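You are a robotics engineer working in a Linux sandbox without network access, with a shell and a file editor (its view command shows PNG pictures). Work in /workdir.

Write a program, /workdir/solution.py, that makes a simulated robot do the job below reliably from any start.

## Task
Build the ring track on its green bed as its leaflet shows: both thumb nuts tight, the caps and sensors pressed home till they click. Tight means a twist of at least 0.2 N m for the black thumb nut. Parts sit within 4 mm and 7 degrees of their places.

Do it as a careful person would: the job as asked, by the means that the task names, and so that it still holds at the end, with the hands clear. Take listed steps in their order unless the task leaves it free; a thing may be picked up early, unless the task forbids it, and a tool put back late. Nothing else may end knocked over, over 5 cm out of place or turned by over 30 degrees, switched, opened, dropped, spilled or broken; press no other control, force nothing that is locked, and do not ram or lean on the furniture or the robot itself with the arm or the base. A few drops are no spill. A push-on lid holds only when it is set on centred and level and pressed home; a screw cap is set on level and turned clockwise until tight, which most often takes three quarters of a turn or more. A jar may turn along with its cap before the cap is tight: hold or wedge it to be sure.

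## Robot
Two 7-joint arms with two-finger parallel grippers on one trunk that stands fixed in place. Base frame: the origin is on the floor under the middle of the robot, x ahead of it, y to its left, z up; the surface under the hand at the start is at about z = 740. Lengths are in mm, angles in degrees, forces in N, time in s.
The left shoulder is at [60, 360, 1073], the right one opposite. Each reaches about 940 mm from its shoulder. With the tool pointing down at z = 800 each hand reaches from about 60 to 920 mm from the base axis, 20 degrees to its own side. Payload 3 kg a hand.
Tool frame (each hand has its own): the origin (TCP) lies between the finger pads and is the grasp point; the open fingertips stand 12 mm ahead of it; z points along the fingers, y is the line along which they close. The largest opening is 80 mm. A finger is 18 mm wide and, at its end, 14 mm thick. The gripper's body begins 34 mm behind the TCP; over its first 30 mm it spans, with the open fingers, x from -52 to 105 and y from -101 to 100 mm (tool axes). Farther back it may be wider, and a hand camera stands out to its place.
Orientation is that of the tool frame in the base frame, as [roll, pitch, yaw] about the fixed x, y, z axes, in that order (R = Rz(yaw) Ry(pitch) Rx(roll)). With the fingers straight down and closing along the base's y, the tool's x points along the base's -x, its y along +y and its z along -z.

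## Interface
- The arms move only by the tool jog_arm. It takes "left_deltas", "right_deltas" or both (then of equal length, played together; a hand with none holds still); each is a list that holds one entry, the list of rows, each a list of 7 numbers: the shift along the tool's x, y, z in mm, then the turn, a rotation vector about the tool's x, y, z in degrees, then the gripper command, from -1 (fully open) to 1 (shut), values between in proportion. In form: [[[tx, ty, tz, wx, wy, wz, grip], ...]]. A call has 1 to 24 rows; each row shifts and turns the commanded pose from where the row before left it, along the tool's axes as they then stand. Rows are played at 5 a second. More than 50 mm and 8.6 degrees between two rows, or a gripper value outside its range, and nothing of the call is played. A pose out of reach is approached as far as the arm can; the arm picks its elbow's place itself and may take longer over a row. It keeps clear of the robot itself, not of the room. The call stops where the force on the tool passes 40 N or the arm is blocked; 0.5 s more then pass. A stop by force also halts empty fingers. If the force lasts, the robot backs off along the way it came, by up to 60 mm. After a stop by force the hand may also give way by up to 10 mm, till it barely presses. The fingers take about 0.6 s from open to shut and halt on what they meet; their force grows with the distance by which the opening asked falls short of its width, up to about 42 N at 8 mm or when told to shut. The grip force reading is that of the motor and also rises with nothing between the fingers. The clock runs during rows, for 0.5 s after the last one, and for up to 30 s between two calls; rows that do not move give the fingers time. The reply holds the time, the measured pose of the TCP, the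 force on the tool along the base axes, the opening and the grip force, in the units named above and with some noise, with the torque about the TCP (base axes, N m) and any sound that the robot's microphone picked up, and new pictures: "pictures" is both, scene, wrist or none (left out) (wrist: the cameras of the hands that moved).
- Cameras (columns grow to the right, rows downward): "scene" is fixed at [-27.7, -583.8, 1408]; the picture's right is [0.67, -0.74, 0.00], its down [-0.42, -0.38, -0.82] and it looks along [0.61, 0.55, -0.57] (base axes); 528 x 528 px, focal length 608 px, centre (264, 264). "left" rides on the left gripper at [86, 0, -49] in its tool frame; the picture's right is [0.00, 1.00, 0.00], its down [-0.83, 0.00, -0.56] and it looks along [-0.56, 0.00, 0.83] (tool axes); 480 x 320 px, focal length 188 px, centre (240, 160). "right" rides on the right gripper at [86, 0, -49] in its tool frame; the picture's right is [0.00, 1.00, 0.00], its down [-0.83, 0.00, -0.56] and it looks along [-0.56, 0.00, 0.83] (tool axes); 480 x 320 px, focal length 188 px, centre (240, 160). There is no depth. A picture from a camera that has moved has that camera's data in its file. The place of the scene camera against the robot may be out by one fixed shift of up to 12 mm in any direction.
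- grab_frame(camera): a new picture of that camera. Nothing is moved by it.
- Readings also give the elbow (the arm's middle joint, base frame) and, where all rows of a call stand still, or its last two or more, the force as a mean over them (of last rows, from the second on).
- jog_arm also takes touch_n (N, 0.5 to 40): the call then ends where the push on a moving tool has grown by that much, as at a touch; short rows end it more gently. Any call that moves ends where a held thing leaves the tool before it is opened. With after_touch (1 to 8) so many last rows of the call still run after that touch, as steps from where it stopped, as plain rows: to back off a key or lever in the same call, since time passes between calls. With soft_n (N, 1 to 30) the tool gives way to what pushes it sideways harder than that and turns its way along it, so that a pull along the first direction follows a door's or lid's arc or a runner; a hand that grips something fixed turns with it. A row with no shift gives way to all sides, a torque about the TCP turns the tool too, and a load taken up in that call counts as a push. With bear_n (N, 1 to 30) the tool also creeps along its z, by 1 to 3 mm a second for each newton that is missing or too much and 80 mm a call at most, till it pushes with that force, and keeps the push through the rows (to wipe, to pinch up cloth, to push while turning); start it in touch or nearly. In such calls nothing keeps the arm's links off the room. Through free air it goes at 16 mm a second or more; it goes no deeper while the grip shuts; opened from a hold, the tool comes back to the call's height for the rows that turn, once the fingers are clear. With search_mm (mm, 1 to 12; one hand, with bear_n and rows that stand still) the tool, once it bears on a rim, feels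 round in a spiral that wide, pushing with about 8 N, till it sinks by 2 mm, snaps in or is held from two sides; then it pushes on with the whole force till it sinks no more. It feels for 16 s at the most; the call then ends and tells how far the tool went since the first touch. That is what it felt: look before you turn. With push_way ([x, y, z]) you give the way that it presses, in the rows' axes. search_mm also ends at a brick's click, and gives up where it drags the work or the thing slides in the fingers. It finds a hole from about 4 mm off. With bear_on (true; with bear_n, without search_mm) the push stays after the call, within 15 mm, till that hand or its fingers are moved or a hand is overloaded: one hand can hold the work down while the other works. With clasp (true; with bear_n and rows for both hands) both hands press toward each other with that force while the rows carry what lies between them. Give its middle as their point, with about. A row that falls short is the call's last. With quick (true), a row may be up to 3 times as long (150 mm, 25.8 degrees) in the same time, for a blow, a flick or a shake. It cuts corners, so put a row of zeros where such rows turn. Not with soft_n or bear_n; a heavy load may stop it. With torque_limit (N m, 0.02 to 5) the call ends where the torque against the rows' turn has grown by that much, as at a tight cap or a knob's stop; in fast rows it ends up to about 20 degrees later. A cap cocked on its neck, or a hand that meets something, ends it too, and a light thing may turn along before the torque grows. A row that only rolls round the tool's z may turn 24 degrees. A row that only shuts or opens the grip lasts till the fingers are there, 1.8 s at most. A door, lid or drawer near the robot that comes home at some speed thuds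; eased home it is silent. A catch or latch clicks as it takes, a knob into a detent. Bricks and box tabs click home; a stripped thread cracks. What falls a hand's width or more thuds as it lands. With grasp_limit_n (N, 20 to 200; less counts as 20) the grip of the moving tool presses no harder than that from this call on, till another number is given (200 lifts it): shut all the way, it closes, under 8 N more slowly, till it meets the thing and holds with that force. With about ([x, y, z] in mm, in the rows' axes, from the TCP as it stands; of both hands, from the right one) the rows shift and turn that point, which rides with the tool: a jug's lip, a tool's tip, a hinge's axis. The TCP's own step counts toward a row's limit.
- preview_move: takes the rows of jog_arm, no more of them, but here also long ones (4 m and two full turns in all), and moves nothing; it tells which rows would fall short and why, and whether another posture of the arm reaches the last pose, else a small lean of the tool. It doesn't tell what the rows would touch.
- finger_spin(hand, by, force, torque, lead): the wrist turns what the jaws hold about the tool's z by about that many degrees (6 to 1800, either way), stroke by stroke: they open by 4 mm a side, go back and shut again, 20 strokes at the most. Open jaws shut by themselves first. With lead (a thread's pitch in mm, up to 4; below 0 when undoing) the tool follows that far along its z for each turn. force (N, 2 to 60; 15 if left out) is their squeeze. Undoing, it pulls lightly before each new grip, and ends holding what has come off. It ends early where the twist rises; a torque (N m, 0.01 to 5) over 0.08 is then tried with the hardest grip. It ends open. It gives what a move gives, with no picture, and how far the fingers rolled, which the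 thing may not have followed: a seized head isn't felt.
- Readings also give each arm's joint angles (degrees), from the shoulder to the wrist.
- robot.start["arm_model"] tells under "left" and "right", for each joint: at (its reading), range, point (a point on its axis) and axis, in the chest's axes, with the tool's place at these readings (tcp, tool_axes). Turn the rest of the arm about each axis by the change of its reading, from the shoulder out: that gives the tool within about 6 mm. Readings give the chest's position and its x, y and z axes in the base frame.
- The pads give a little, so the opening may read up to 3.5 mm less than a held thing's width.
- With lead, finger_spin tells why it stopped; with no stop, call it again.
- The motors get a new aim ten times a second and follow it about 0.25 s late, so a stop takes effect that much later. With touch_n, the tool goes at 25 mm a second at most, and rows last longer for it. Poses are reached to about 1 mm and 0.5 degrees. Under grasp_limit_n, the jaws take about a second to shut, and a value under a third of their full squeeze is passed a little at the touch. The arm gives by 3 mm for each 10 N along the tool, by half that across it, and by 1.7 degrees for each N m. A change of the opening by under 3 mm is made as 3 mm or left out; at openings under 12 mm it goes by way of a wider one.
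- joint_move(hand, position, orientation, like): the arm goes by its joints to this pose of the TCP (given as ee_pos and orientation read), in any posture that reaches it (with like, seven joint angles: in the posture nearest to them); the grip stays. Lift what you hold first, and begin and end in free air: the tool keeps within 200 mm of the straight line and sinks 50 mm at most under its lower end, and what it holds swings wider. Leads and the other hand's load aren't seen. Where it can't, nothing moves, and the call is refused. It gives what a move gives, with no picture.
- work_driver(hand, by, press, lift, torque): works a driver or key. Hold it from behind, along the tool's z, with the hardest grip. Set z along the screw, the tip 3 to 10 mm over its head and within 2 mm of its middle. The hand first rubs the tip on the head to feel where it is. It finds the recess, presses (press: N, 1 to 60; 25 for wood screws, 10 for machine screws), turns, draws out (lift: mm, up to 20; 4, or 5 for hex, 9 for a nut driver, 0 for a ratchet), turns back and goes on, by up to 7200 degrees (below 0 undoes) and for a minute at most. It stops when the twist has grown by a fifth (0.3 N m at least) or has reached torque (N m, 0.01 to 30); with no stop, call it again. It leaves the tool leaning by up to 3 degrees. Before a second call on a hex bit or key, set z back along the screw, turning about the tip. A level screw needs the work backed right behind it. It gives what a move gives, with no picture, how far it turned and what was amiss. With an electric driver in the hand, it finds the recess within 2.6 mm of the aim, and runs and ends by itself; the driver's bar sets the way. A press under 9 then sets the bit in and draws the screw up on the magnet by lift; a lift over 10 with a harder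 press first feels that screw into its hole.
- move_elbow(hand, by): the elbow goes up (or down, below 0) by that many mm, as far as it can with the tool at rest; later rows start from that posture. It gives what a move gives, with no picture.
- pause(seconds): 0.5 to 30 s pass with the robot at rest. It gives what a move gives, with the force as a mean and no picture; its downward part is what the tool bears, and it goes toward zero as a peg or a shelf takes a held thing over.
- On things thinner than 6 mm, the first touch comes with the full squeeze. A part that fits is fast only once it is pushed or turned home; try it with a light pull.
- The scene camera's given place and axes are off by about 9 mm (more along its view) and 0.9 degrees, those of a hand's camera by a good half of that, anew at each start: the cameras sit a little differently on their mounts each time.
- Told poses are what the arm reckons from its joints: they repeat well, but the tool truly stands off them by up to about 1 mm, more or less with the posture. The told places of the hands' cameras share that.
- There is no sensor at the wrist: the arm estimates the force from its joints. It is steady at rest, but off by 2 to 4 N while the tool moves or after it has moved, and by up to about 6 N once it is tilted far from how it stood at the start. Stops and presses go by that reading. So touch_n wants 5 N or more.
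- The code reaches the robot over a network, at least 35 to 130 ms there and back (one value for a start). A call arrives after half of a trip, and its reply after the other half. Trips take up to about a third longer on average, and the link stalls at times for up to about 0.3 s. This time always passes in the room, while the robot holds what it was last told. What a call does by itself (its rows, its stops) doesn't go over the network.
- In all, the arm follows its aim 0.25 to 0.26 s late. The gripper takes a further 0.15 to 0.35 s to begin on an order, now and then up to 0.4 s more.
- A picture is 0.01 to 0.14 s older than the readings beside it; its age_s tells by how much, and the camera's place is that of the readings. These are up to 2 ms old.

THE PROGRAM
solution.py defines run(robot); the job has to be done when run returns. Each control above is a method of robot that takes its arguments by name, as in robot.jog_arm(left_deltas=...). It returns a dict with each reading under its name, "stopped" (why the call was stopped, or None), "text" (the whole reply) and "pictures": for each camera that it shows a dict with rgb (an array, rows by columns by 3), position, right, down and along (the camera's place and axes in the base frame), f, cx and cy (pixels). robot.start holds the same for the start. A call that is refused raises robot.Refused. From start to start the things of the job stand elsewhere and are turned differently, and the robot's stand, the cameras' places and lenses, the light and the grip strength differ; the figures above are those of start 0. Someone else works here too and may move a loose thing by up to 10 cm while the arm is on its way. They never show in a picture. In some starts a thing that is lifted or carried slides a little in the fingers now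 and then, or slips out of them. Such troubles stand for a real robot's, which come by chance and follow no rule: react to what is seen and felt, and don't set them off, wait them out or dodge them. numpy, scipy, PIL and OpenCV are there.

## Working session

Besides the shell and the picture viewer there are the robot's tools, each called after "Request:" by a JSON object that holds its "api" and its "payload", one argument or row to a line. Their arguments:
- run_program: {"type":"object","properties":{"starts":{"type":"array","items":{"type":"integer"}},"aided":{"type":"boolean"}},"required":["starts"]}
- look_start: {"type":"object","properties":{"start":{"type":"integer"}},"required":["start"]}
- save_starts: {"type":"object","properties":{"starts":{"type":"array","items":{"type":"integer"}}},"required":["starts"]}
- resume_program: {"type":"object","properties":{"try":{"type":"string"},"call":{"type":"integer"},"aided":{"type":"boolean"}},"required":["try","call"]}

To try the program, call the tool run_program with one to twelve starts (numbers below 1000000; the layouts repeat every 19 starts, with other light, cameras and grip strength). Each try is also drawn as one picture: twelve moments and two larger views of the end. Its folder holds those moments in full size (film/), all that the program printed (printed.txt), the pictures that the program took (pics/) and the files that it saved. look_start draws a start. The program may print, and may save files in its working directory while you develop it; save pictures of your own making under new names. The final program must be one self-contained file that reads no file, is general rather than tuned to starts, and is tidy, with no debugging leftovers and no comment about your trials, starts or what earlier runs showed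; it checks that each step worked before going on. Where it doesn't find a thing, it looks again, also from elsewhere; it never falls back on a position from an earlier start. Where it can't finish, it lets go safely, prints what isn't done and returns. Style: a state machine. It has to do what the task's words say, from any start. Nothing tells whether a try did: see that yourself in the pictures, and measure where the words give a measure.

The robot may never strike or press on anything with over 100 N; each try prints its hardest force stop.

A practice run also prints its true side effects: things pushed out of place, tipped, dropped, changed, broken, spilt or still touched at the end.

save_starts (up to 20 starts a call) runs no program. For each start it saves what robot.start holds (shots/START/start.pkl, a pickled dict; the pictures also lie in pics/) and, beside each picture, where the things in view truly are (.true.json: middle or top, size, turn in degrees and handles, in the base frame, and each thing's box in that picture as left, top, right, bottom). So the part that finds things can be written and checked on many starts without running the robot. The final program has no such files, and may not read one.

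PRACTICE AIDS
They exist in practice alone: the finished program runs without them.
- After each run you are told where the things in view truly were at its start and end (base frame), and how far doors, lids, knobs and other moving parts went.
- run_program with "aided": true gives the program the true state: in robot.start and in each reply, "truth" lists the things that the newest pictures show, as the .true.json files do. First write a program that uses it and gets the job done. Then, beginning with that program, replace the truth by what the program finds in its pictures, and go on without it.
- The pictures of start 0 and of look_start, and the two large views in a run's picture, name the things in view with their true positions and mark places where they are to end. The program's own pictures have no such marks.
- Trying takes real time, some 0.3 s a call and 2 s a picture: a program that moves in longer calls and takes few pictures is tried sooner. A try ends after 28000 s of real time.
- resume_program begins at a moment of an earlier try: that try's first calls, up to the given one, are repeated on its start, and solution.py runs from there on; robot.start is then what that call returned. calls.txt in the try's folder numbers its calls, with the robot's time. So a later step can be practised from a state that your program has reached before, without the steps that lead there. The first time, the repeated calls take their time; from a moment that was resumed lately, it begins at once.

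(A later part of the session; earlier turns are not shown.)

```bash
cd /workdir && cat src/c_vision.py src/d_finder.py
```

```text
# ----------------------------------------------------------------------------------------------
# Pictures
# ----------------------------------------------------------------------------------------------

# Each paint's brightness, red and blue against the table's (logarithms), as one or two ranges.
PAINTS = {
    "blue": [((-1.6, 0.3), (-0.7, -0.1), (0.33, 1.1))],
    "brass": [((-1.8, 0.6), (0.08, 0.36), (-1.7, -0.48))],
    "copper": [((-1.6, -0.3), (0.26, 0.85), (-1.1, -0.15))],
    "dark": [((-3.2, -0.5), (-0.15, 0.1), (0.025, 0.26)), ((-3.4, -1.0), (-0.15, 0.3), (-0.2, 0.26))],
    "green": [((-1.6, 0.0), (-0.9, -0.2), (-0.25, 0.15))],
    "grey": [((-0.6, 0.8), (-0.11, -0.01), (0.052, 0.19))],
    "hole": [((-3.8, -0.6), (-1.5, 2.0), (-2.0, 2.0))],
    "orange": [((-1.9, 0.4), (0.27, 0.8), (-0.95, -0.16))],
    "red": [((-1.6, 0.1), (0.65, 1.8), (-0.38, 0.15))],
    "steel": [((-1.1, 0.8), (-0.12, 0.1), (0.025, 0.19))],
    "table": [((-0.9, 0.35), (-0.035, 0.035), (-0.05, 0.04))],
    "tape": [((-0.9, 0.4), (-0.02, 0.26), (-1.3, -0.05))],
    "white": [((-0.5, 0.8), (-0.08, 0.01), (0.03, 0.14))],
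    "wood": [((-1.2, 0.2), (0.08, 0.28), (-0.46, -0.12))],
    "yellow": [((-1.5, 0.5), (0.03, 0.24), (-1.2, -0.38))],
}
ALIKE = {"brass": ["yellow"], "yellow": ["brass"], "copper": ["orange"], "orange": ["copper"],
         "white": ["grey", "steel"], "grey": ["white", "steel"], "steel": ["grey", "white"]}


def finger_solids(width):
    tip = box(-9.5, 9.5, 0, 14, -10, 12)
    shank = Solid(box(-11, 11, 8, 28, -42, 0).low, box(-10, 10, 3, 15, -42, -5).high, None)
    return [solid.moved(turn(z=side) @ shift(y=width / 2))
            for side in (0, 180) for solid in (tip, shank)]


def tones(rgb):
    logs = np.log(rgb + 6.0)
    return np.stack([np.log(rgb.mean(-1) + 6.0), logs[..., 0] - logs[..., 1],
                     logs[..., 2] - logs[..., 1]], -1)


def blur(image, sigma):
    return cv2.GaussianBlur(np.asarray(image, np.float32), (0, 0), sigma)


def read(image, pixels, interpolation=cv2.INTER_LINEAR):
    """The image's values at a two-dimensional array of pixels."""
    pixels = pixels.astype(np.float32)
    return cv2.remap(image, pixels[..., 0], pixels[..., 1], interpolation,
                     borderMode=cv2.BORDER_REPLICATE)


@dataclass
class Camera:
    """A hand camera: its pose on the tool, and the tone that the table has in it."""
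    mount: np.ndarray
    table_tone: np.ndarray = None


class View:
    """A hand camera's picture with the pose that it was taken from."""

    def __init__(self, picture, camera, tool, width):
        self.rgb, self.camera, self.tool, self.width = picture["rgb"], camera, tool, width
        self.focal = picture["f"]
        self.centre = np.array([picture["cx"], picture["cy"]]) - 0.5
        self.size = np.array(self.rgb.shape[1::-1])
        self.soft = blur(self.rgb, 0.6)
        self._tones, self._open, self._paints = None, None, {}

    @property
    def pose(self):
        return self.tool @ self.camera.mount

    def pixels(self, points):
        """Where points that are given in the camera's frame show."""
        return points[..., :2] / np.maximum(points[..., 2:], 1.0) * self.focal + self.centre

    def project(self, points):
        return self.pixels(carry(inv(self.pose), points))

    def ground(self, pixels, height):
        """Where the rays through these pixels meet a level."""
        flat = (np.asarray(pixels, float) - self.centre) / self.focal
        pose = self.pose
        rays = flat @ pose[:3, :2].T + pose[:3, 2]
        return pose[:3, 3] + rays * (height - pose[2, 3]) / np.minimum(rays[..., 2:], -1e-3)

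    def outline(self, solid, pose):
        """The outline in the picture of a solid with that pose in the camera's frame."""
        corners = carry(pose, solid.corners)
        ahead, behind = corners[corners[:, 2] > 8], corners[corners[:, 2] <= 8]
        if len(ahead) and len(behind):
            a, b = ahead[:, None], behind[None]
            cuts = a + (b - a) * (a[..., 2:] - 8) / (a[..., 2:] - b[..., 2:])
            ahead = np.vstack([ahead, cuts.reshape(-1, 3)])
        if not len(ahead):
            return np.full((3, 2), -10.0)
        return cv2.convexHull(self.pixels(ahead).astype(np.float32))[:, 0]

    def cover(self, bodies, grow=0):
        """The mask of what these (solid, pose) pairs cover."""
        mask = np.zeros(self.rgb.shape[:2], np.uint8)
        to_camera = inv(self.pose)
        for solid, pose in bodies:
            outline = self.outline(solid, to_camera @ pose)
            cv2.fillConvexPoly(mask, np.round(outline * 16).astype(np.int32), 1, shift=4)
        return cv2.dilate(mask, np.ones((2 * grow + 1,) * 2, np.uint8)) > 0

    @property
    def open(self):
        """The mask of what the hand itself doesn't hide."""
        if self._open is None:
            own = finger_solids(self.width + 2) + [box(-22, 22, -101, 101, -100, -36)]
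            self._open = ~self.cover([(solid, self.tool) for solid in own], 3)
            self._open[[0, -1]] = self._open[:, [0, -1]] = False
        return self._open

    @property
    def tones(self):
        """Each pixel's tone against that of the table around it."""
        if self._tones is None:
            tone = tones(self.soft) - self.camera.table_tone
            small = cv2.resize(tone, None, fx=0.25, fy=0.25, interpolation=cv2.INTER_AREA)
            around = np.zeros_like(small)
            for spread, sigma in (((0.5, 0.04, 0.04), 16), ((0.25, 0.025, 0.025), 7)):
                weight = np.exp(-0.5 * (((small - around) / spread) ** 2).sum(-1))
                weight *= self.open[2::4, 2::4]
                around = ((blur(small * weight[..., None], sigma) + 0.01 * around)
                          / (blur(weight, sigma)[..., None] + 0.01))
            self._tones = (tone - cv2.resize(around, tuple(self.size))).astype(np.float32)
        return self._tones

    def paint(self, name):
        """How much each pixel looks like that paint, from 0 to 1."""
        if name not in self._paints:
            margins = [(np.minimum(self.tones - low, high - self.tones) / (high - low)).min(-1)
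                       for low, high in np.array(PAINTS[name], np.float32).transpose(0, 2, 1)]
            self._paints[name] = np.clip(0.5 + 5 * np.max(margins, 0), 0, 1)
        return self._paints[name]

    def edge_points(self, shape, pose, screens=()):
        """The shape's visible edge points: indices, pixels, normals and weights.

        The pose is in the camera's frame; screens are (solid, pose) pairs that may hide it."""
        shown = shape.seen_from(inv(pose)[:3, 3])
        pixels = self.pixels(carry(pose, shape.points[shown]))
        shown = shown[((pixels > 4) & (pixels < self.size - 5)).all(1)]
        shown = shown[carry(pose, shape.points[shown])[:, 2] > 15]
        for solid, place in [(s, self.tool) for s in finger_solids(self.width + 2)] + list(screens):
            to_solid = inv(place) @ self.pose
            points = carry(to_solid @ pose, shape.points[shown])
            shown = shown[~solid.hides(to_solid[:3, 3], points, 1.0 if place is self.tool else -0.5)]
        pixels = self.pixels(carry(pose, shape.points[shown]))
        along = self.pixels(carry(pose, shape.points[shown] + shape.steps[shown])) - pixels
        weights = np.minimum(norm(along, axis=1) / 3, 1)
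        return shown, pixels, unit(along)[:, ::-1] * [-1, 1], weights

    def find_edges(self, pixels, normals, reach):
        """How far along each normal the likeliest edge lies, and how distinct it is."""
        if not len(pixels):
            return np.zeros(0), np.zeros(0)
        steps = np.arange(-reach - 1, reach + 1.01, 0.5)
        line = pixels[:, None] + steps[:, None] * normals[:, None]
        along = (normals[:, ::-1] * [1.2, -1.2])[:, None]
        profile = sum(read(self.soft, line + k * along, cv2.INTER_CUBIC) for k in (-1, 0, 1)) / 3
        slope = norm(profile[:, 2:] - profile[:, :-2], axis=2)
        steps, before, here, after = steps[2:-2], slope[:, :-2], slope[:, 1:-1], slope[:, 2:]
        score = np.minimum(here, 25) * np.exp(-(steps / reach) ** 2)
        score *= (here >= before) & (here > after)
        best = np.arange(len(pixels)), score.argmax(1)
        before, here, after = before[best], here[best], after[best]
        strength = np.clip((here - 2.5) / 8, 0, 1) * (score[best] > 0)
        peak = 0.25 * (before - after) / np.minimum(before - 2 * here + after, -1e-6)
        return np.where(strength > 0, steps[best[1]] + peak, 0), strength


def fit_edges(shots, place, spread, reaches=(4, 3, 2, 2, 1.5), screens=(), start=None):
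    """Lay shapes on the edges in pictures.

    shots are (view, shape) pairs; place(x) gives each shape's pose in its camera's frame; spread
    tells how far from zero each x may be expected. Returns x and the share of edges found."""
    spread = np.array(spread, float)
    x = np.zeros(len(spread)) if start is None else start
    for reach in reaches:
        matches, weights, total = [], [], 1e-6
        for (view, shape), pose in zip(shots, place(x)):
            shown, pixels, normals, weight = view.edge_points(shape, pose, screens)
            offsets, strength = view.find_edges(pixels, normals, reach)
            matches.append((view, shape.points[shown], pixels + offsets[:, None] * normals, normals))
            weights.append(weight * strength)
            total += weight.sum()
        weights = np.concatenate(weights)

        def misses(values):
            return np.concatenate([((view.pixels(carry(pose, points)) - found) * normals).sum(1)
                                   for (view, points, found, normals), pose
                                   in zip(matches, place(values))])

        miss = misses(x)
        slopes = np.array([(misses(x + d) - miss) / 1e-3 for d in np.eye(len(x)) * 1e-3]).T
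        step = np.zeros(len(x))
        for scale in (reach / 2, reach / 3, reach / 4, reach / 4):
            weight = weights / (1 + ((miss + slopes @ step) / scale) ** 2) ** 2
            step = -np.linalg.solve(slopes.T @ (slopes * weight[:, None]) + np.diag(spread ** -2),
                                    slopes.T @ (weight * miss) + x / spread ** 2)
        x = x + step
    return x, (weights * (np.abs(miss + slopes @ step) < 0.8)).sum() / total


class Grid:
    """A level map of the table, on which what several pictures show is laid together."""

    def __init__(self, frame, low, high, cell):
        self.frame, self.low, self.cell = frame, np.array(low, float), cell
        self.x, self.y = np.meshgrid(*(np.arange(a, b, cell) for a, b in zip(low, high)))

    def points(self, height):
        return carry(self.frame, np.stack([self.x, self.y, np.full(self.x.shape, height)], -1))

    def place(self, column, row, yaw=0.0):
        return self.frame @ shift(*(self.low + self.cell * np.array([column, row]))) @ turn(z=yaw)

    def gather(self, views, images, height, masks=None):
        """The images' mean on the level at that height, near and steep views counting most."""
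        points = self.points(height)
        total, weights = np.zeros(self.x.shape), np.zeros(self.x.shape)
        for view, image, mask in zip(views, images, masks or [view.open for view in views]):
            pixels = view.project(points)
            sight = view.pose[:3, 3] - points
            weight = read(mask.astype(np.float32), pixels)
            weight = weight * (200 * sight[..., 2] / (sight ** 2).sum(-1)) ** 2
            total += weight * read(image, pixels)
            weights += weight
        return (total / (weights + 0.01)).astype(np.float32)

    def shows(self, views, paint):
        """The mask of where any of the pictures shows that paint."""
        points = self.points(0)
        return np.max([read(view.paint(paint) * view.open, view.project(points)) for view in views], 0) > 0.6

    def best_rectangle(self, shares, length, width, yaws):
        """The pose of the rectangle that stands out most on a map, and by how much."""
        half = math.ceil((math.hypot(length, width) / 2 + 12) / self.cell)
        cells = np.stack(np.meshgrid(*[np.arange(-half, half + 1) * self.cell] * 2), -1)
        best = (-1.0, None)
        for yaw in yaws:
            beyond = (np.abs(cells @ turn(z=yaw)[:2, :2]) - [length / 2, width / 2]).max(-1)
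            inside, rim = beyond < 0, (beyond > 2) & (beyond < 12)
            kernel = (inside / inside.sum() - rim / rim.sum()).astype(np.float32)
            scores = cv2.filter2D(shares, -1, kernel, borderType=cv2.BORDER_CONSTANT)
            _, score, _, (column, row) = cv2.minMaxLoc(scores)
            best = max(best, (score, self.place(column, row, yaw)), key=by_first)
        return best


def learn_table_tone(views, frame, low, high):
    """Take the table's tone in a camera from what its pictures show of that patch."""
    points = Grid(frame, low, high, 6).points(0)
    seen = []
    for view in views:
        pixels = view.project(points)
        seen.append(read(tones(view.soft), pixels)[read(view.open.astype(np.float32), pixels) > 0.9])
    views[0].camera.table_tone = np.median(np.vstack(seen), 0)


def find_bed(views):
    """The bed's rough pose, or None."""
    grid = Grid(shift(z=TABLE_Z), (250, -500), (1050, 500), 4)
    green = grid.gather(views, [view.paint("green") for view in views], 15)
    score, pose = grid.best_rectangle(green, 226, 68, range(-130, -49, 4))
    return pose if score > 0.3 else None


def calibrate(views, bed):
    """Find how the camera sits on the tool from its pictures of the bare bed.

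    Returns the camera's mount, the bed's pose and the share of edges found."""
    mount = views[0].camera.mount
    spread = np.array([5, 5, 5, 0.5, 0.5, 0.5, 15, 15, 1, 4.0])

    def bed_at(x):
        return bed @ shift(*x[6:9]) @ turn(z=x[9])

    def place(x):
        return [inv(view.tool @ mount @ nudge(x[:6])) @ bed_at(x) for view in views]

    outlines = []
    for view in views:
        outline = copy.copy(view)
        outline.soft = np.dstack([blur(view.paint("green") * 120, 1.5)] * 3)
        outlines.append((outline, BED_OUTLINE))
    x, _ = fit_edges(outlines, place, spread, (24, 20, 16, 12, 9, 6))
    x, share = fit_edges([(view, BED) for view in views], place, spread,
                         (5, 4, 3, 3, 2, 2, 1.5), start=x)
    return mount @ nudge(x[:6]), bed_at(x), share


ON_LEVEL = (4, 4, 0.3, 0.2, 0.2, 12)
IN_SLOT = (2, 3, 0.4, 4, 1, 2)
ASKEW = (4, 4, 4, 10, 10, 12)
IN_PLACE = (0.6, 0.6, 0.1, 0.05, 0.05, 0.2)


class Finder:
    """Finds parts in a few pictures. known are the things that may hide them or look like them."""

    def __init__(self, views, known):
        self.views, self.known = views, known
        self._evidence, self._hidden = {}, {}

    def evidence(self, view, paint):
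        """Each pixel's word for (1) or against (-1) that paint; 0 where it can't tell."""
        if view not in self._hidden:
            self._hidden[view] = view.cover(bodies_of(self.known), 1)
        if (view, paint) not in self._evidence:
            alike = [pair for pair in bodies_of(self.known) if pair[0].paint in ALIKE.get(paint, ())
                     or pair[0].paint in (paint, None)]
            word = view.paint(paint) - (1 - view.paint(paint)) * (0.4 + 0.6 * view.paint("table"))
            word[~view.open | view.cover(alike, 1) | (self._hidden[view] & (word < 0))] = 0
            self._evidence[view, paint] = word
        return self._evidence[view, paint]

    def match(self, view, kind, pose, reach):
        """The word for a part at each shift of up to reach pixels, the most that it could be
        without a shift, and the part's area."""
        to_camera, eye = inv(view.pose) @ pose, carry(inv(pose), view.pose[:3, 3])
        solids = [s for s in kind.shape.solids if not s.mark or s.normals[-1] @ eye > s.offsets[-1]]
        solids.sort(key=lambda s: (s.mark, round(carry(pose, s.middle)[2]), -norm(s.middle - eye)))
        outlines = [view.outline(solid, to_camera) for solid in solids]
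        low = np.clip(np.vstack(outlines).min(0) - 6, 0, view.size - 2).astype(int)
        high = np.clip(np.vstack(outlines).max(0) + 7, low + 1, view.size).astype(int)
        paints = sorted({solid.paint for solid in solids})
        labels = np.zeros((high - low)[::-1], np.uint8)
        for solid, outline in zip(solids, outlines):
            cv2.fillConvexPoly(labels, np.round((outline - low) * 16).astype(np.int32),
                               paints.index(solid.paint) + 1, shift=4)
        rim = (cv2.dilate(labels, np.ones((7, 7), np.uint8)) > 0) & (labels == 0)
        total, most = 0, 0
        for index, paint in enumerate(paints):
            window = np.pad(self.evidence(view, paint), reach)[low[1]:high[1] + 2 * reach,
                                                               low[0]:high[0] + 2 * reach]
            mask = labels == index + 1
            total = total + cv2.matchTemplate(window, mask.astype(np.float32), cv2.TM_CCORR)
            most += np.count_nonzero(window[reach:, reach:][:mask.shape[0], :mask.shape[1]][mask])
            if paint == kind.paint:
                total -= cv2.matchTemplate(np.maximum(window, 0), rim.astype(np.float32), cv2.TM_CCORR)
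        return total, most, np.count_nonzero(labels)

    def best_views(self, kind, pose, count):
        """The nearest and steepest views of those that show most of a part."""
        worth = []
        for view in self.views:
            _, most, area = self.match(view, kind, pose, 0)
            pixels = view.project(carry(pose, kind.shape.corners))
            framed = ((pixels > 0) & (pixels < view.size)).all(1).mean()
            sight = view.pose[:3, 3] - pose[:3, 3]
            worth.append((framed + 0.1) * (most / (area + 1) * sight[2] / (sight @ sight)) ** 2)
        order = np.argsort(worth)[::-1][:count]
        return [self.views[i] for i in order if worth[i] >= 0.1 * max(worth)]

    def likeness(self, views, kind, pose):
        total, most, area = np.sum([(t.item(), m, a) for t, m, a in
                                    (self.match(view, kind, pose, 0) for view in views)], 0)
        return total / (0.7 * most + 0.3 * area + 20)

    def misses(self, thing):
        """Whether the pictures give a good look at a thing's place, and show bare table there."""
        views = [view for view in self.views if norm(view.pose[:3, 3] - thing.middle) < 300]
        sums = np.array([(t.item(), m, a) for t, m, a in
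                         (self.match(view, thing.kind, thing.pose, 0) for view in views)
                         if m > max(0.8 * a, 100)]).reshape(-1, 3).sum(0)
        return sums[0] < -0.85 * sums[1]

    def slide(self, view, kind, pose, millimetres):
        """Shift a part on its level to where the picture shows it best."""
        middle = carry(pose, kind.shape.middle)
        reach = math.ceil(millimetres * view.focal / norm(middle - view.pose[:3, 3]))
        _, best, _, where = cv2.minMaxLoc(self.match(view, kind, pose, reach)[0])
        moved = view.ground(view.project(middle) + where - reach, middle[2])
        return best, shift(*(moved - middle)) @ pose

    def screens(self, point):
        """The known bodies that may hide a part at that point."""
        return bodies_of(thing for thing in self.known if thing.kind.paint
                         and norm(thing.middle - point) < thing.kind.shape.radius + 100)

    def refine(self, views, kind, pose, spread=ON_LEVEL, reaches=(4, 3, 2, 1.5)):
        """Lay a part on its edges; spread is along the base's axes. Returns how sure, and where."""
        middle = shift(*carry(pose, kind.shape.middle))

        def at(x):
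            return middle @ nudge(x) @ inv(middle) @ pose

        x, share = fit_edges([(view, kind.shape) for view in views],
                             lambda x: [inv(view.pose) @ at(x) for view in views],
                             spread, reaches, self.screens(middle[:3, 3]))
        return (share + self.likeness(views, kind, at(x))) / 2, at(x)

    def follow(self, kind, pose, spread=ON_LEVEL, millimetres=8):
        """Find a part again near that pose. Returns how sure, and where."""
        views = self.best_views(kind, pose, 3)
        _, slid = self.slide(views[0], kind, pose, millimetres)
        return max((self.refine(views, kind, start, spread) for start in (pose, slid)), key=by_first)

    def in_hand(self, kind, held, taken, doubt):
        """A part's pose on the tool, after how sure that is. It was last held so, and first taken
        so; that it has sunk, slid or swung since has to be surer by doubt."""
        view, to_camera = self.views[0], inv(self.views[0].camera.mount)
        screens = self.screens(carry(view.tool @ held, kind.shape.middle))
        down = unit(-view.tool[2, :3] * (1, 0, 1))

        def edge_length(pose):
            return view.edge_points(kind.shape, to_camera @ pose, screens)[3].sum() + 1

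        def looks(pose):
            return self.likeness([view], kind, view.tool @ pose)

        def refined(start, cost=0.0):
            x, share = fit_edges([(view, kind.shape)], lambda x: [to_camera @ slip(*x) @ start],
                                 (2, 0.6, 1.5, 0.5, 0.5, 0.5), (4, 3, 2, 1.5), screens)
            pose = slip(*x) @ start
            share *= min(edge_length(pose) / edge_length(held), 1)
            return (2 * share + max(looks(pose), 0)) / 3 - cost, pose

        def slip(sink, slide, swing, across=0.0, roll=0.0, twist=0.0):
            by = sink * down + slide * np.cross((0, 1, 0), down) + (0, across, 0)
            return shift(*by) @ turn(roll, swing, twist)

        starts = [(slip(sink, slide, swing) @ held, abs(slide) / 40 + abs(swing) / 400)
                  for sink in (-5, -2.5, 0, 2.5, 5, 7.5, 10) for slide in (-4, 0, 4)
                  for swing in (-24, -15, -7, 0, 7, 15, 24)]
        starts.sort(key=lambda start: start[1] - looks(start[0]))
        sure, pose = max(refined(held), refined(taken), key=by_first)
        other = max((refined(*start) for start in starts[:6]), key=by_first)
        if other[0] > max(sure + doubt, 0.38):
            return other
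        return sure, pose if sure > 0.35 else held

    def spots(self, kind, grid):
        """Places on the grid's level where the pictures show that kind's paint."""
        lying = kind.lying(np.eye(4), kind.ways_up[0])
        corners = carry(lying, np.vstack([solid.corners for solid in kind.shape.solids
                                          if solid.paint == kind.paint]))
        words = [self.evidence(view, kind.paint) for view in self.views]
        shares = grid.gather(self.views, [np.maximum(word, 0) for word in words],
                             0.7 * corners[:, 2].max(), [word != 0 for word in words])
        if kind.long:
            score, spot = grid.best_rectangle(shares, *np.ptp(corners, axis=0)[:2], range(0, 180, 3))
            return [spot] if score > 0.2 else []
        blobs = blur(shares, 5 / grid.cell) - 0.7 * blur(shares, 25 / grid.cell)
        peaks = (blobs > 0.15) & (blobs == ndimage.maximum_filter(blobs, int(30 / grid.cell)))
        cells = sorted(np.argwhere(peaks), key=lambda cell: -blobs[tuple(cell)])
        return [grid.place(column, row) for row, column in cells[:12]]

    def settle(self, kind, spot, ways_up):
        """The likeliest pose of such a part near the spot, after how sure that is."""
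        best = (-1.0, None)
        for way_up in ways_up:
            level = [twin for twin in kind.twins if (way_up @ twin @ inv(way_up))[2, 2] > 0.999]
            yaws = (0, 180) if kind.long else range(0, 360 // len(level), 15)
            poses = [kind.lying(spot @ turn(z=yaw), way_up) for yaw in yaws]
            views = self.best_views(kind, poses[0], 3)
            tries = [self.slide(views[0], kind, pose, min(0.7 * kind.shape.radius, 24)) for pose in poses]
            tries.sort(key=by_first, reverse=True)
            for _, pose in tries[:2]:
                if self.likeness(views, kind, pose) > 0.1:
                    best = max(best, self.refine(views, kind, pose), key=by_first)
        return best

    def climb(self, views, kind, pose):
        """Shift and tip a part for as long as that makes it cover its paint better."""
        best = self.likeness(views, kind, pose)
        sight = unit(carry(pose, kind.shape.middle) - views[0].pose[:3, 3])
        for size in (6, 6, 6, 3, 3, 1.5):
            angle = min(math.degrees(1.5 * size / kind.shape.radius), 4 * size)
            middle = shift(*kind.shape.middle)
            for sign, axis in itertools.product((1, -1), np.vstack([sight, np.eye(3)])):
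                for other in (shift(*sign * size * axis) @ pose,
                              pose @ middle @ turn(*sign * angle * axis) @ inv(middle)):
                    best, pose = max((best, pose), (self.likeness(views, kind, other), other), key=by_first)
        return pose

    def settle_anyhow(self, kind, spot):
        """Like settle, for a part that may lie any way up, or lean on something."""
        level = sorted((self.settle(kind, spot, [way_up]) for way_up in kind.ways_up), key=by_first)
        best = level[-1]
        for _, pose in level[-2:]:
            if pose is not None and propped(Thing(kind, pose), self.known, 12):
                views = self.best_views(kind, pose, 3)
                pose = self.climb(views, kind, pose)
                sure, pose = self.refine(views, kind, pose, ASKEW, (5, 4, 3, 2, 1.5))
                if propped(Thing(kind, pose), self.known, 3):
                    best = max(best, (sure - 0.05, pose), key=by_first)
        return best

    def find(self, kinds, grids, strayed):
        """The parts of these kinds that lie on the grids' levels, the surest first."""
        guesses, found = [], []
        for kind, grid in itertools.product(kinds, grids):
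            for spot in self.spots(kind, grid):
                if not strayed:
                    guesses.append((*self.settle(kind, spot, kind.ways_up[:1]), kind))
                elif grid is grids[0] or propped(Thing(kind, kind.lying(spot, kind.ways_up[0])), self.known, 5):
                    guesses.append((*self.settle_anyhow(kind, spot), kind))
        for sure, pose, kind in sorted(guesses, key=by_first, reverse=True):
            thing = Thing(kind, pose, strayed)
            if sure > 0.5 and not any(overlap(thing, other) for other in found + self.known):
                found.append(thing)
        return found


def propped(thing, others, distance):
    """Whether a thing comes that near to one of the others."""
    points = carry(thing.pose, thing.kind.shape.points[::2])
    return any(solid.distance(carry(inv(pose), points)).min() < distance
               for solid, pose in bodies_of(other for other in others if norm(other.middle - thing.middle)
                                            < other.kind.shape.radius + thing.kind.shape.radius + distance))


def overlap(a, b):
    """Whether two things can't both be where they are."""
    core = carry(a.pose, 0.7 * a.kind.shape.points[::5] + 0.3 * a.kind.shape.middle)
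    core = carry(inv(b.pose), np.vstack([core, a.middle]))
    return any(solid.distance(core).min() < 0 for solid in b.kind.shape.bodies)


def find_leaflet(views, bed):
    """The leaflet's pose, from the foot of the patch of table that it hides."""
    grid = Grid(bed, (-350, 40), (350, 300), 2)
    hidden = 1.0 - grid.shows(views, "table")
    x, y = np.meshgrid(np.arange(-230, 231, 2.0), np.arange(-60, 61, 2.0))
    best = (0.0, None)
    for yaw in range(-8, 9):
        along, back, _ = carry(turn(z=-yaw), np.stack([x, y, 0 * x], -1)).T
        inside = (np.abs(along) < 210) & (back > 0) & (back < 20)
        rim = (np.abs(along) < 226) & (back > -16) & (back < 20) & ~inside
        kernel = (inside / inside.sum() - rim / rim.sum()).T
        _, score, _, cell = cv2.minMaxLoc(cv2.filter2D(hidden, -1, kernel))
        best = max(best, (score, grid.place(*cell, yaw)), key=by_first)
    return best[1] if best[0] > 0.3 else None
```

```bash
cd /workdir && cat src/e_arm.py src/f_plan.py
```

```text
# ----------------------------------------------------------------------------------------------
# The arms
# ----------------------------------------------------------------------------------------------

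DOWN = turn(y=180)
OPEN = 80.0
SHORT = "a pose is out of reach"


class Blocked(Exception):
    """A move through what was thought to be free air was stopped."""


class OutOfReach(Blocked):
    """The arm can't get to a pose."""


def lean_of(pose):
    """The rotation vector by which a tool leans away from pointing straight down."""
    return unit(np.cross(-UP, pose[:3, 2])) * angle_between(-UP, pose[:3, 2])


class Arm:
    """One arm. aim is its commanded pose, and bed the bed's pose as this arm reckons it.

    felt_home tells that its part has clicked in or drawn tight."""

    def __init__(self, robot, side):
        self.robot, self.side, self.reply = robot, side, robot.start
        model, picture = robot.start["arm_model"][side], robot.start["pictures"][side]
        self.shoulder = np.add(robot.start["chest position"], model["point"][0])
        self.outward = np.sign(self.shoulder[1])
        self.upper_arm, self.forearm = norm(np.diff(np.array(model["point"])[[0, 3, 4]], axis=0), axis=1)
        self.mid_roll = self.outward * np.mean(model["range"][6])
        self.free_roll = np.ptp(model["range"][6]) / 2
        camera = shift(*picture["position"])
        camera[:3, :3] = Rotation.from_matrix(
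            np.transpose([picture["right"], picture["down"], picture["along"]])).as_matrix()
        self.camera = Camera(inv(self.pose) @ camera)
        self.aim, self.opening = self.pose, OPEN
        self.bed = None
        self.parked = self.felt_home = False
        self.out_of_reach = []

    def reading(self, name):
        return self.reply[f"{self.side}_{name}"]

    @property
    def pose(self):
        pose = shift(*self.reading("ee_pos"))
        pose[:3, :3] = Rotation.from_euler("xyz", self.reading("orientation"), True).as_matrix()
        return pose

    @property
    def width(self):
        return self.reading("grip_width")

    @property
    def holding(self):
        return self.opening == 0 and self.width > 1.5

    def wrist(self, pose):
        """Where the wrist is from the shoulder."""
        return carry(pose, (0, 0, -207)) - self.shoulder

    def roll(self, pose):
        """About how far the last joint stands from the middle of its range."""
        yaw = heading(-(turn(*-lean_of(pose)) @ pose)[:3, 0])
        return wrap(yaw - heading(self.wrist(pose)) - self.mid_roll)

    def strain(self, pose):
        """How awkward a pose is for this arm with its elbow up; infinite where it is out of reach."""
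        wrist, roll = self.wrist(pose), abs(self.roll(pose))
        outward = unit(wrist * (1, 1, 0))
        joint = wrist - 88 * carry(turn(*lean_of(pose)), outward)
        stretch = norm(joint)
        if (not 225 < stretch < 700 or roll > self.free_roll - 10
                or self.shoulder[2] + joint[2] < TABLE_Z + 115
                or any(np.less(gap(pose, other), (40, 25)).all() for other in self.out_of_reach)):
            return math.inf
        at_wrist = math.acos((self.forearm ** 2 + stretch ** 2 - self.upper_arm ** 2)
                             / (2 * self.forearm * stretch))
        ahead = math.atan2(pose[:3, 2] @ outward, -pose[2, 2])
        aside = abs(math.degrees(math.asin(pose[1, 2] * outward[0] - pose[0, 2] * outward[1])))
        bend = 78 + math.degrees(math.asin(joint[2] / stretch) - at_wrist - ahead)
        if bend < 0 and math.hypot(bend, aside) > 28:
            return math.inf
        return ((roll / 130) ** 4 + (max(stretch - 620, 280 - stretch, 0) / 40) ** 2
                + max(15 - bend, 0) * (aside + 10) / 300)

    def between(self, a, b, step, step_angle):
        """Poses from a to b that roll the way the last joint allows."""
        start, end = ([*pose[:3, 3], *lean_of(pose),
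                       self.roll(pose) + self.mid_roll + heading(self.wrist(pose))]
                      for pose in (a, b))
        change = np.subtract(end, start)
        count = max(norm(change[:3]) / step, (norm(change[3:6]) + abs(change[6])) / step_angle, 1)
        return [nudge(values[:6]) @ turn(z=values[6]) @ DOWN
                for values in np.linspace(start, end, math.ceil(count) + 1)[1:]]

    def path(self, corners, step=45, step_angle=8.4):
        """Poses through the corners, with a halt at each."""
        return [pose for a, b in zip(corners, corners[1:]) if not np.allclose(a, b, 0, 1e-4)
                for pose in self.between(a, b, step, step_angle) + [b]]

    def rows(self, poses):
        steps = [inv(a) @ b for a, b in zip([self.aim] + poses, poses)]
        return [np.round([*step[:3, 3], *turn_of(step), 1 - 2 * self.opening / OPEN], 4).tolist()
                for step in steps]

    def jog(self, poses, pictures="none", **options):
        """Play one row for each pose. Returns why that was stopped, or None."""
        self.reply = self.robot.jog_arm(pictures=pictures, **options,
                                        **{f"{self.side}_deltas": [self.rows(poses)]})
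        self.felt_home |= bool(re.search("heard:.*(snap|click)", self.reply["text"]))
        miss = inv(poses[-1]) @ self.pose
        short = re.search(r"out of reach.*row (\d+)", self.reply["text"])
        if self.reply["stopped"] or "bear_n" in options:
            self.aim = self.pose
        elif np.less(gap(poses[-1], self.pose), (6, 3)).all():
            self.aim = poses[-1] @ nudge(0.2 * np.r_[miss[:3, 3], turn_of(miss)])
        elif short:
            self.aim = poses[int(short[1]) - 1]
            return SHORT
        else:
            self.aim = self.pose
        return self.reply["stopped"]

    def feel(self, corners, step=45, **options):
        """Go through the corners till something stops the hand, and tell what."""
        poses, self.parked = self.path([self.aim] + corners, step), False
        for first in range(0, len(poses), 24):
            stop = self.jog(poses[first:first + 24], **options)
            if stop == SHORT:
                self.out_of_reach.append(corners[-1])
                self.jog(self.path([self.aim, self.pose])[:24])
                raise OutOfReach(f"the {self.side} arm fell short")
            if stop:
                return stop
        return None

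    def move(self, *corners, step=45):
        stop = self.feel(list(corners), step)
        if stop:
            raise Blocked(f"the {self.side} arm was stopped: {stop}")

    def reaches(self, corners):
        poses = self.path([self.aim] + corners, 2000, 90)
        rows = [row for row in self.rows(poses) if any(row[:6])]
        text = self.robot.preview_move(**{f"{self.side}_deltas": [rows[:24]]})["text"]
        return "fall short" not in text

    def open(self, width):
        self.opening = min(width, OPEN)
        self.jog([self.aim] * 2)

    def look(self):
        self.jog([self.aim], pictures="wrist")
        return View(self.reply["pictures"][self.side], self.camera, self.pose, self.width)

    def bear(self, force, way, rows=6, **options):
        """Creep that way (base axes) till the hand pushes with the force."""
        return self.jog([self.aim] * rows, bear_n=force, **options,
                        push_way=(self.aim[:3, :3].T @ way).tolist())

    def spin(self, **options):
        """Spin what is between the fingers, and tell why that ended early, if it did."""
        self.reply = self.robot.finger_spin(hand=self.side, **options)
        stop = self.reply["stopped"] or ""
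        self.aim, self.opening = self.pose, 0 if "still held" in stop else self.width
        return stop


# ----------------------------------------------------------------------------------------------
# Grips and ways that keep clear of everything
# ----------------------------------------------------------------------------------------------

HAND_BODY = [Solid(block(66, 210, -105, 0).low, block(42, 204, -36, -35).high, None),
             block(66, 200, -152, -105), rod(94, -300, -110), box(-53, 0, -16, 16, -78, -43),
             block(28, 32, -13, 13).moved(shift(88, 0, -62) @ turn(y=-34)),
             block(60, 32, -6, 6).moved(shift(55, 0, -80) @ turn(y=-25))]
TIP_GAP = 1.5
MOST_COST = 45.0


@functools.lru_cache
def hand_solids(opening):
    return finger_solids(opening) + HAND_BODY


class Obstacles:
    def __init__(self, things, table):
        self.bodies, self.table = bodies_of(things), table
        corners = [carry(pose, solid.corners) for solid, pose in self.bodies]
        self.low = np.array([points.min(0) for points in corners])
        self.high = np.array([points.max(0) for points in corners])

    def near(self, points, distance):
        near = (self.low < points.max(0) + distance) & (self.high > points.min(0) - distance)
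        return itertools.compress(self.bodies, near.all(1))

    def clearance(self, solids, pose, enough=10.0):
        """How far the solids with that pose are from the nearest thing, up to enough."""
        least, back = enough, inv(pose)
        for solid in solids:
            corners = carry(pose, solid.corners)
            if solid in HAND_BODY:
                least = min(least, corners[:, 2].min() - self.table)
            for other, place in self.near(corners, least):
                between = back @ place
                least = min(least, solid.distance(carry(between, other.points)).min(),
                            other.distance(carry(inv(between), solid.points)).min())
                if least < 0:
                    return least
        return least

    def crowding(self, tool, opening, way=UP):
        """The cost of the hand's nearness to things as it comes down that way to the pose."""
        least = 10.0
        for height in (0, 12, 30, 55, 85):
            least = self.clearance(hand_solids(opening), shift(*height * way) @ tool, least)
            if least < 1:
                return math.inf
        return 12 / least - 1.2

    def blindness(self, tool, mount):
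        """The cost of what stands between the hand's camera and the space before its fingers."""
        eye = carry(tool, mount[:3, 3])
        points = 0.35 * eye + 0.65 * carry(tool, [(0, -8, 8), (0, 8, 8), (0, 0, 22)])
        hidden = [solid.hides(carry(inv(pose), eye), carry(inv(pose), points), 0)
                  for solid, pose in self.near(np.vstack([eye, points]), 0)]
        return 1.5 * np.any(hidden, 0).sum()

    def route(self, arm, start, goal, solids):
        """Corners of a low, clear way for a hand made of these solids, or None."""
        middle = (start[:3, 3] + goal[:3, 3]) / 2
        front = carry(arm.bed, (np.clip(carry(inv(arm.bed), middle)[0], -170, 400), -130, 0))
        best = (0.0, None)
        for height in self.table + np.array([40, 55, 70, 90, 110, 130, 150, 170, 190, 215, 240]):
            first, last = (shift(z=max(height - pose[2, 3], 0)) @ pose for pose in (start, goal))
            wanted = max(min(self.clearance(solids, pose, 13) for pose in (first, last)) - 1, 4)
            ways = [[shift(*(point - pose[:3, 3])[:2], max(first[2, 3], last[2, 3]) - pose[2, 3]) @ pose]
                    for point in (middle, front) for pose in (first, last)]
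            for via in [[]] + ways:
                least = wanted
                for pose in arm.path([first, *via, last], 20, 10):
                    least = self.clearance(solids, pose, least)
                    if least <= best[0]:
                        break
                if least >= wanted or least > best[0]:
                    best = (least, [first, *via, last, goal])
                if least >= wanted:
                    return best[1]
        return best[1]


@dataclass
class Plan:
    """A way to take a thing and put it somewhere.

    twin says how the thing's frame is taken, and grip is the tool's pose in that frame; the open
    fingers come down turned from it by skew. goal is where that frame goes in the bed's, from the
    side that way points to."""
    cost: float
    thing: Thing
    grip: np.ndarray
    width: float
    skew: float
    arm: Arm = None
    twin: np.ndarray = None
    opening: float = None
    goal: np.ndarray = None
    way: np.ndarray = None

    def __post_init__(self):
        self.first_grip = self.grip

    @property
    def pick(self):
        tool = self.thing.pose @ self.twin @ self.grip
        return shift(*tool[:3, 3]) @ turn(z=self.skew) @ shift(*-tool[:3, 3]) @ tool

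    def place(self, height=0.0):
        return self.arm.bed @ shift(*height * self.way) @ self.goal @ self.grip

    @property
    def loaded_hand(self):
        load = [solid.moved(inv(self.grip)) for solid in self.thing.kind.shape.bodies]
        return hand_solids(round(self.width)) + load

    def aimed(self, goals, obstacles, limit=MOST_COST):
        """This plan with the cheapest of the goals, or None."""
        tools = self.arm.bed @ np.array(goals.poses) @ self.grip
        leans = np.degrees(np.arccos(np.clip(-tools[:, 2, 2], -1, 1)))
        costs = self.cost + goals.costs + (leans / 28) ** 2
        costs += (tools[:, 0, 0] + 1) / 2 + 3 * np.maximum(-tools[:, 2, 0], 0)
        allowed = (leans < goals.lean) & (np.abs(tools[:, 2, 1]) < 0.35) & (costs < limit)
        way = self.arm.bed[:3, :3] @ goals.way
        best = cheapest([(costs[i] + self.arm.strain(tools[i]), i) for i in np.flatnonzero(allowed)],
                        lambda i: (obstacles.crowding(tools[i], round(self.width + 8), way)
                                   + obstacles.blindness(tools[i], self.arm.camera.mount)), limit)
        return best and replace(self, cost=best[0], goal=goals.poses[best[1]], way=goals.way)


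@dataclass
class Goals:
    """Poses in the bed's frame, the side they are come to from, the hand's most lean, and costs."""
    poses: list
    way: np.ndarray
    lean: float
    costs: np.ndarray = 0.0


def cheapest(options, extra, limit):
    """Of (cost, option) pairs, the cheapest once a slow extra cost is added; None over the limit."""
    best = None
    for cost, option in sorted(options, key=by_first):
        if cost >= limit:
            break
        cost += extra(option)
        if cost < limit:
            best, limit = (cost, option), cost
    return best


def grips_of(thing, rough):
    """Plans that hold only a grip on a thing as it lies, each with the twins that it suits.

    Rough grips may also be off the middle, shallow or skew."""
    kind, groups, floor = thing.kind, {}, thing.corners[:, 2].min()
    own = Obstacles([Thing(kind, UPRIGHT)], -math.inf)
    manners = list(itertools.product((0, 15, -15, 30, -30), (0, 6, -6), (0, 3.5),
                                     (0,) if kind.long else (0, 18, -18, 38, -38)) if rough else
                   itertools.product((0, 10, -10, 20, -20, 30, -30, 38, -38, 45, -45), [0], [0], [0]))
    pinches = [*kind.pinches, *kind.handles]
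    for twin, (index, (pinch, width, cost)) in itertools.product(kind.twins, enumerate(pinches)):
        frame = thing.pose @ twin @ pinch
        if abs(frame[2, 1]) > (0.14 if kind.round else 0.5):
            continue
        upward = round(math.degrees(math.atan2(frame[2, 0], frame[2, 2])) / 5) * 5
        for (lean, off, shallow, skew), flip in itertools.product(manners, (0, 180)):
            key = (index, upward % 360, lean, off, shallow, skew, flip)
            if key not in groups:
                tool = frame @ turn(y=upward) @ shift(x=off) @ turn(y=lean) @ DOWN @ turn(z=flip)
                tips = min(carry(tool, solid.corners)[:, 2].min() for solid in hand_solids(width)[:4])
                grip = inv(thing.pose @ twin) @ shift(z=max(floor + TIP_GAP - tips, 0) + shallow) @ tool
                total = cost + (abs(lean) + abs(skew)) / 10 + abs(off) / 4 + shallow / 2
                fits = own.clearance(HAND_BODY, grip) > 4.5
                groups[key] = (Plan(total if fits else math.inf, thing, grip, width, skew), [],
                               index < len(kind.pinches) and not rough)
            groups[key][1].append(twin)
    return sorted(groups.values(), key=lambda group: group[0].cost)


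class Picker:
    """The ways to take one thing, each worked out when it is first asked for."""

    def __init__(self, thing, arms, obstacles, rough=False):
        self.obstacles, self.taken = obstacles, {}
        self.options = list(itertools.product(grips_of(thing, rough), arms))

    def take(self, index):
        if index not in self.taken:
            (grip, twins, _), arm = self.options[index]
            plans, span = [], grip.width + abs(grip.skew) / 3
            for twin in twins:
                plan = replace(grip, arm=arm, twin=twin, opening=round(span + 14))
                cost = grip.cost + 0.5 * arm.parked + arm.strain(plan.pick) + (plan.pick[0, 0] + 1) / 4
                plans += [(cost, plan), (cost + 2, replace(plan, opening=round(span + 6.5)))]
            best = cheapest(plans, lambda plan: self.obstacles.crowding(plan.pick, plan.opening), MOST_COST)
            self.taken[index] = best and replace(best[1], cost=best[0])
        return self.taken[index]

    def first(self, limit=MOST_COST):
        """Some way to take the thing for less than the limit, or None."""
        plans = (self.take(i) for i, ((grip, _, _), _) in enumerate(self.options) if grip.cost < limit)
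        return next((plan for plan in plans if plan and plan.cost < limit), None)

    def plan(self, goals, exact=False):
        """The cheapest plan to bring the thing to one of the goals, or None."""
        best, limit = None, MOST_COST
        for index, ((grip, _, is_exact), _) in enumerate(self.options):
            if grip.cost >= limit or not goals.poses:
                break
            steepest = -(np.array(goals.poses) @ grip.grip)[:, 2, 2].min()
            if (is_exact or not exact) and steepest > math.cos(math.radians(goals.lean)):
                plan = self.take(index) and self.take(index).aimed(goals, self.obstacles, limit)
                if plan:
                    best, limit = plan, plan.cost
        return best
```

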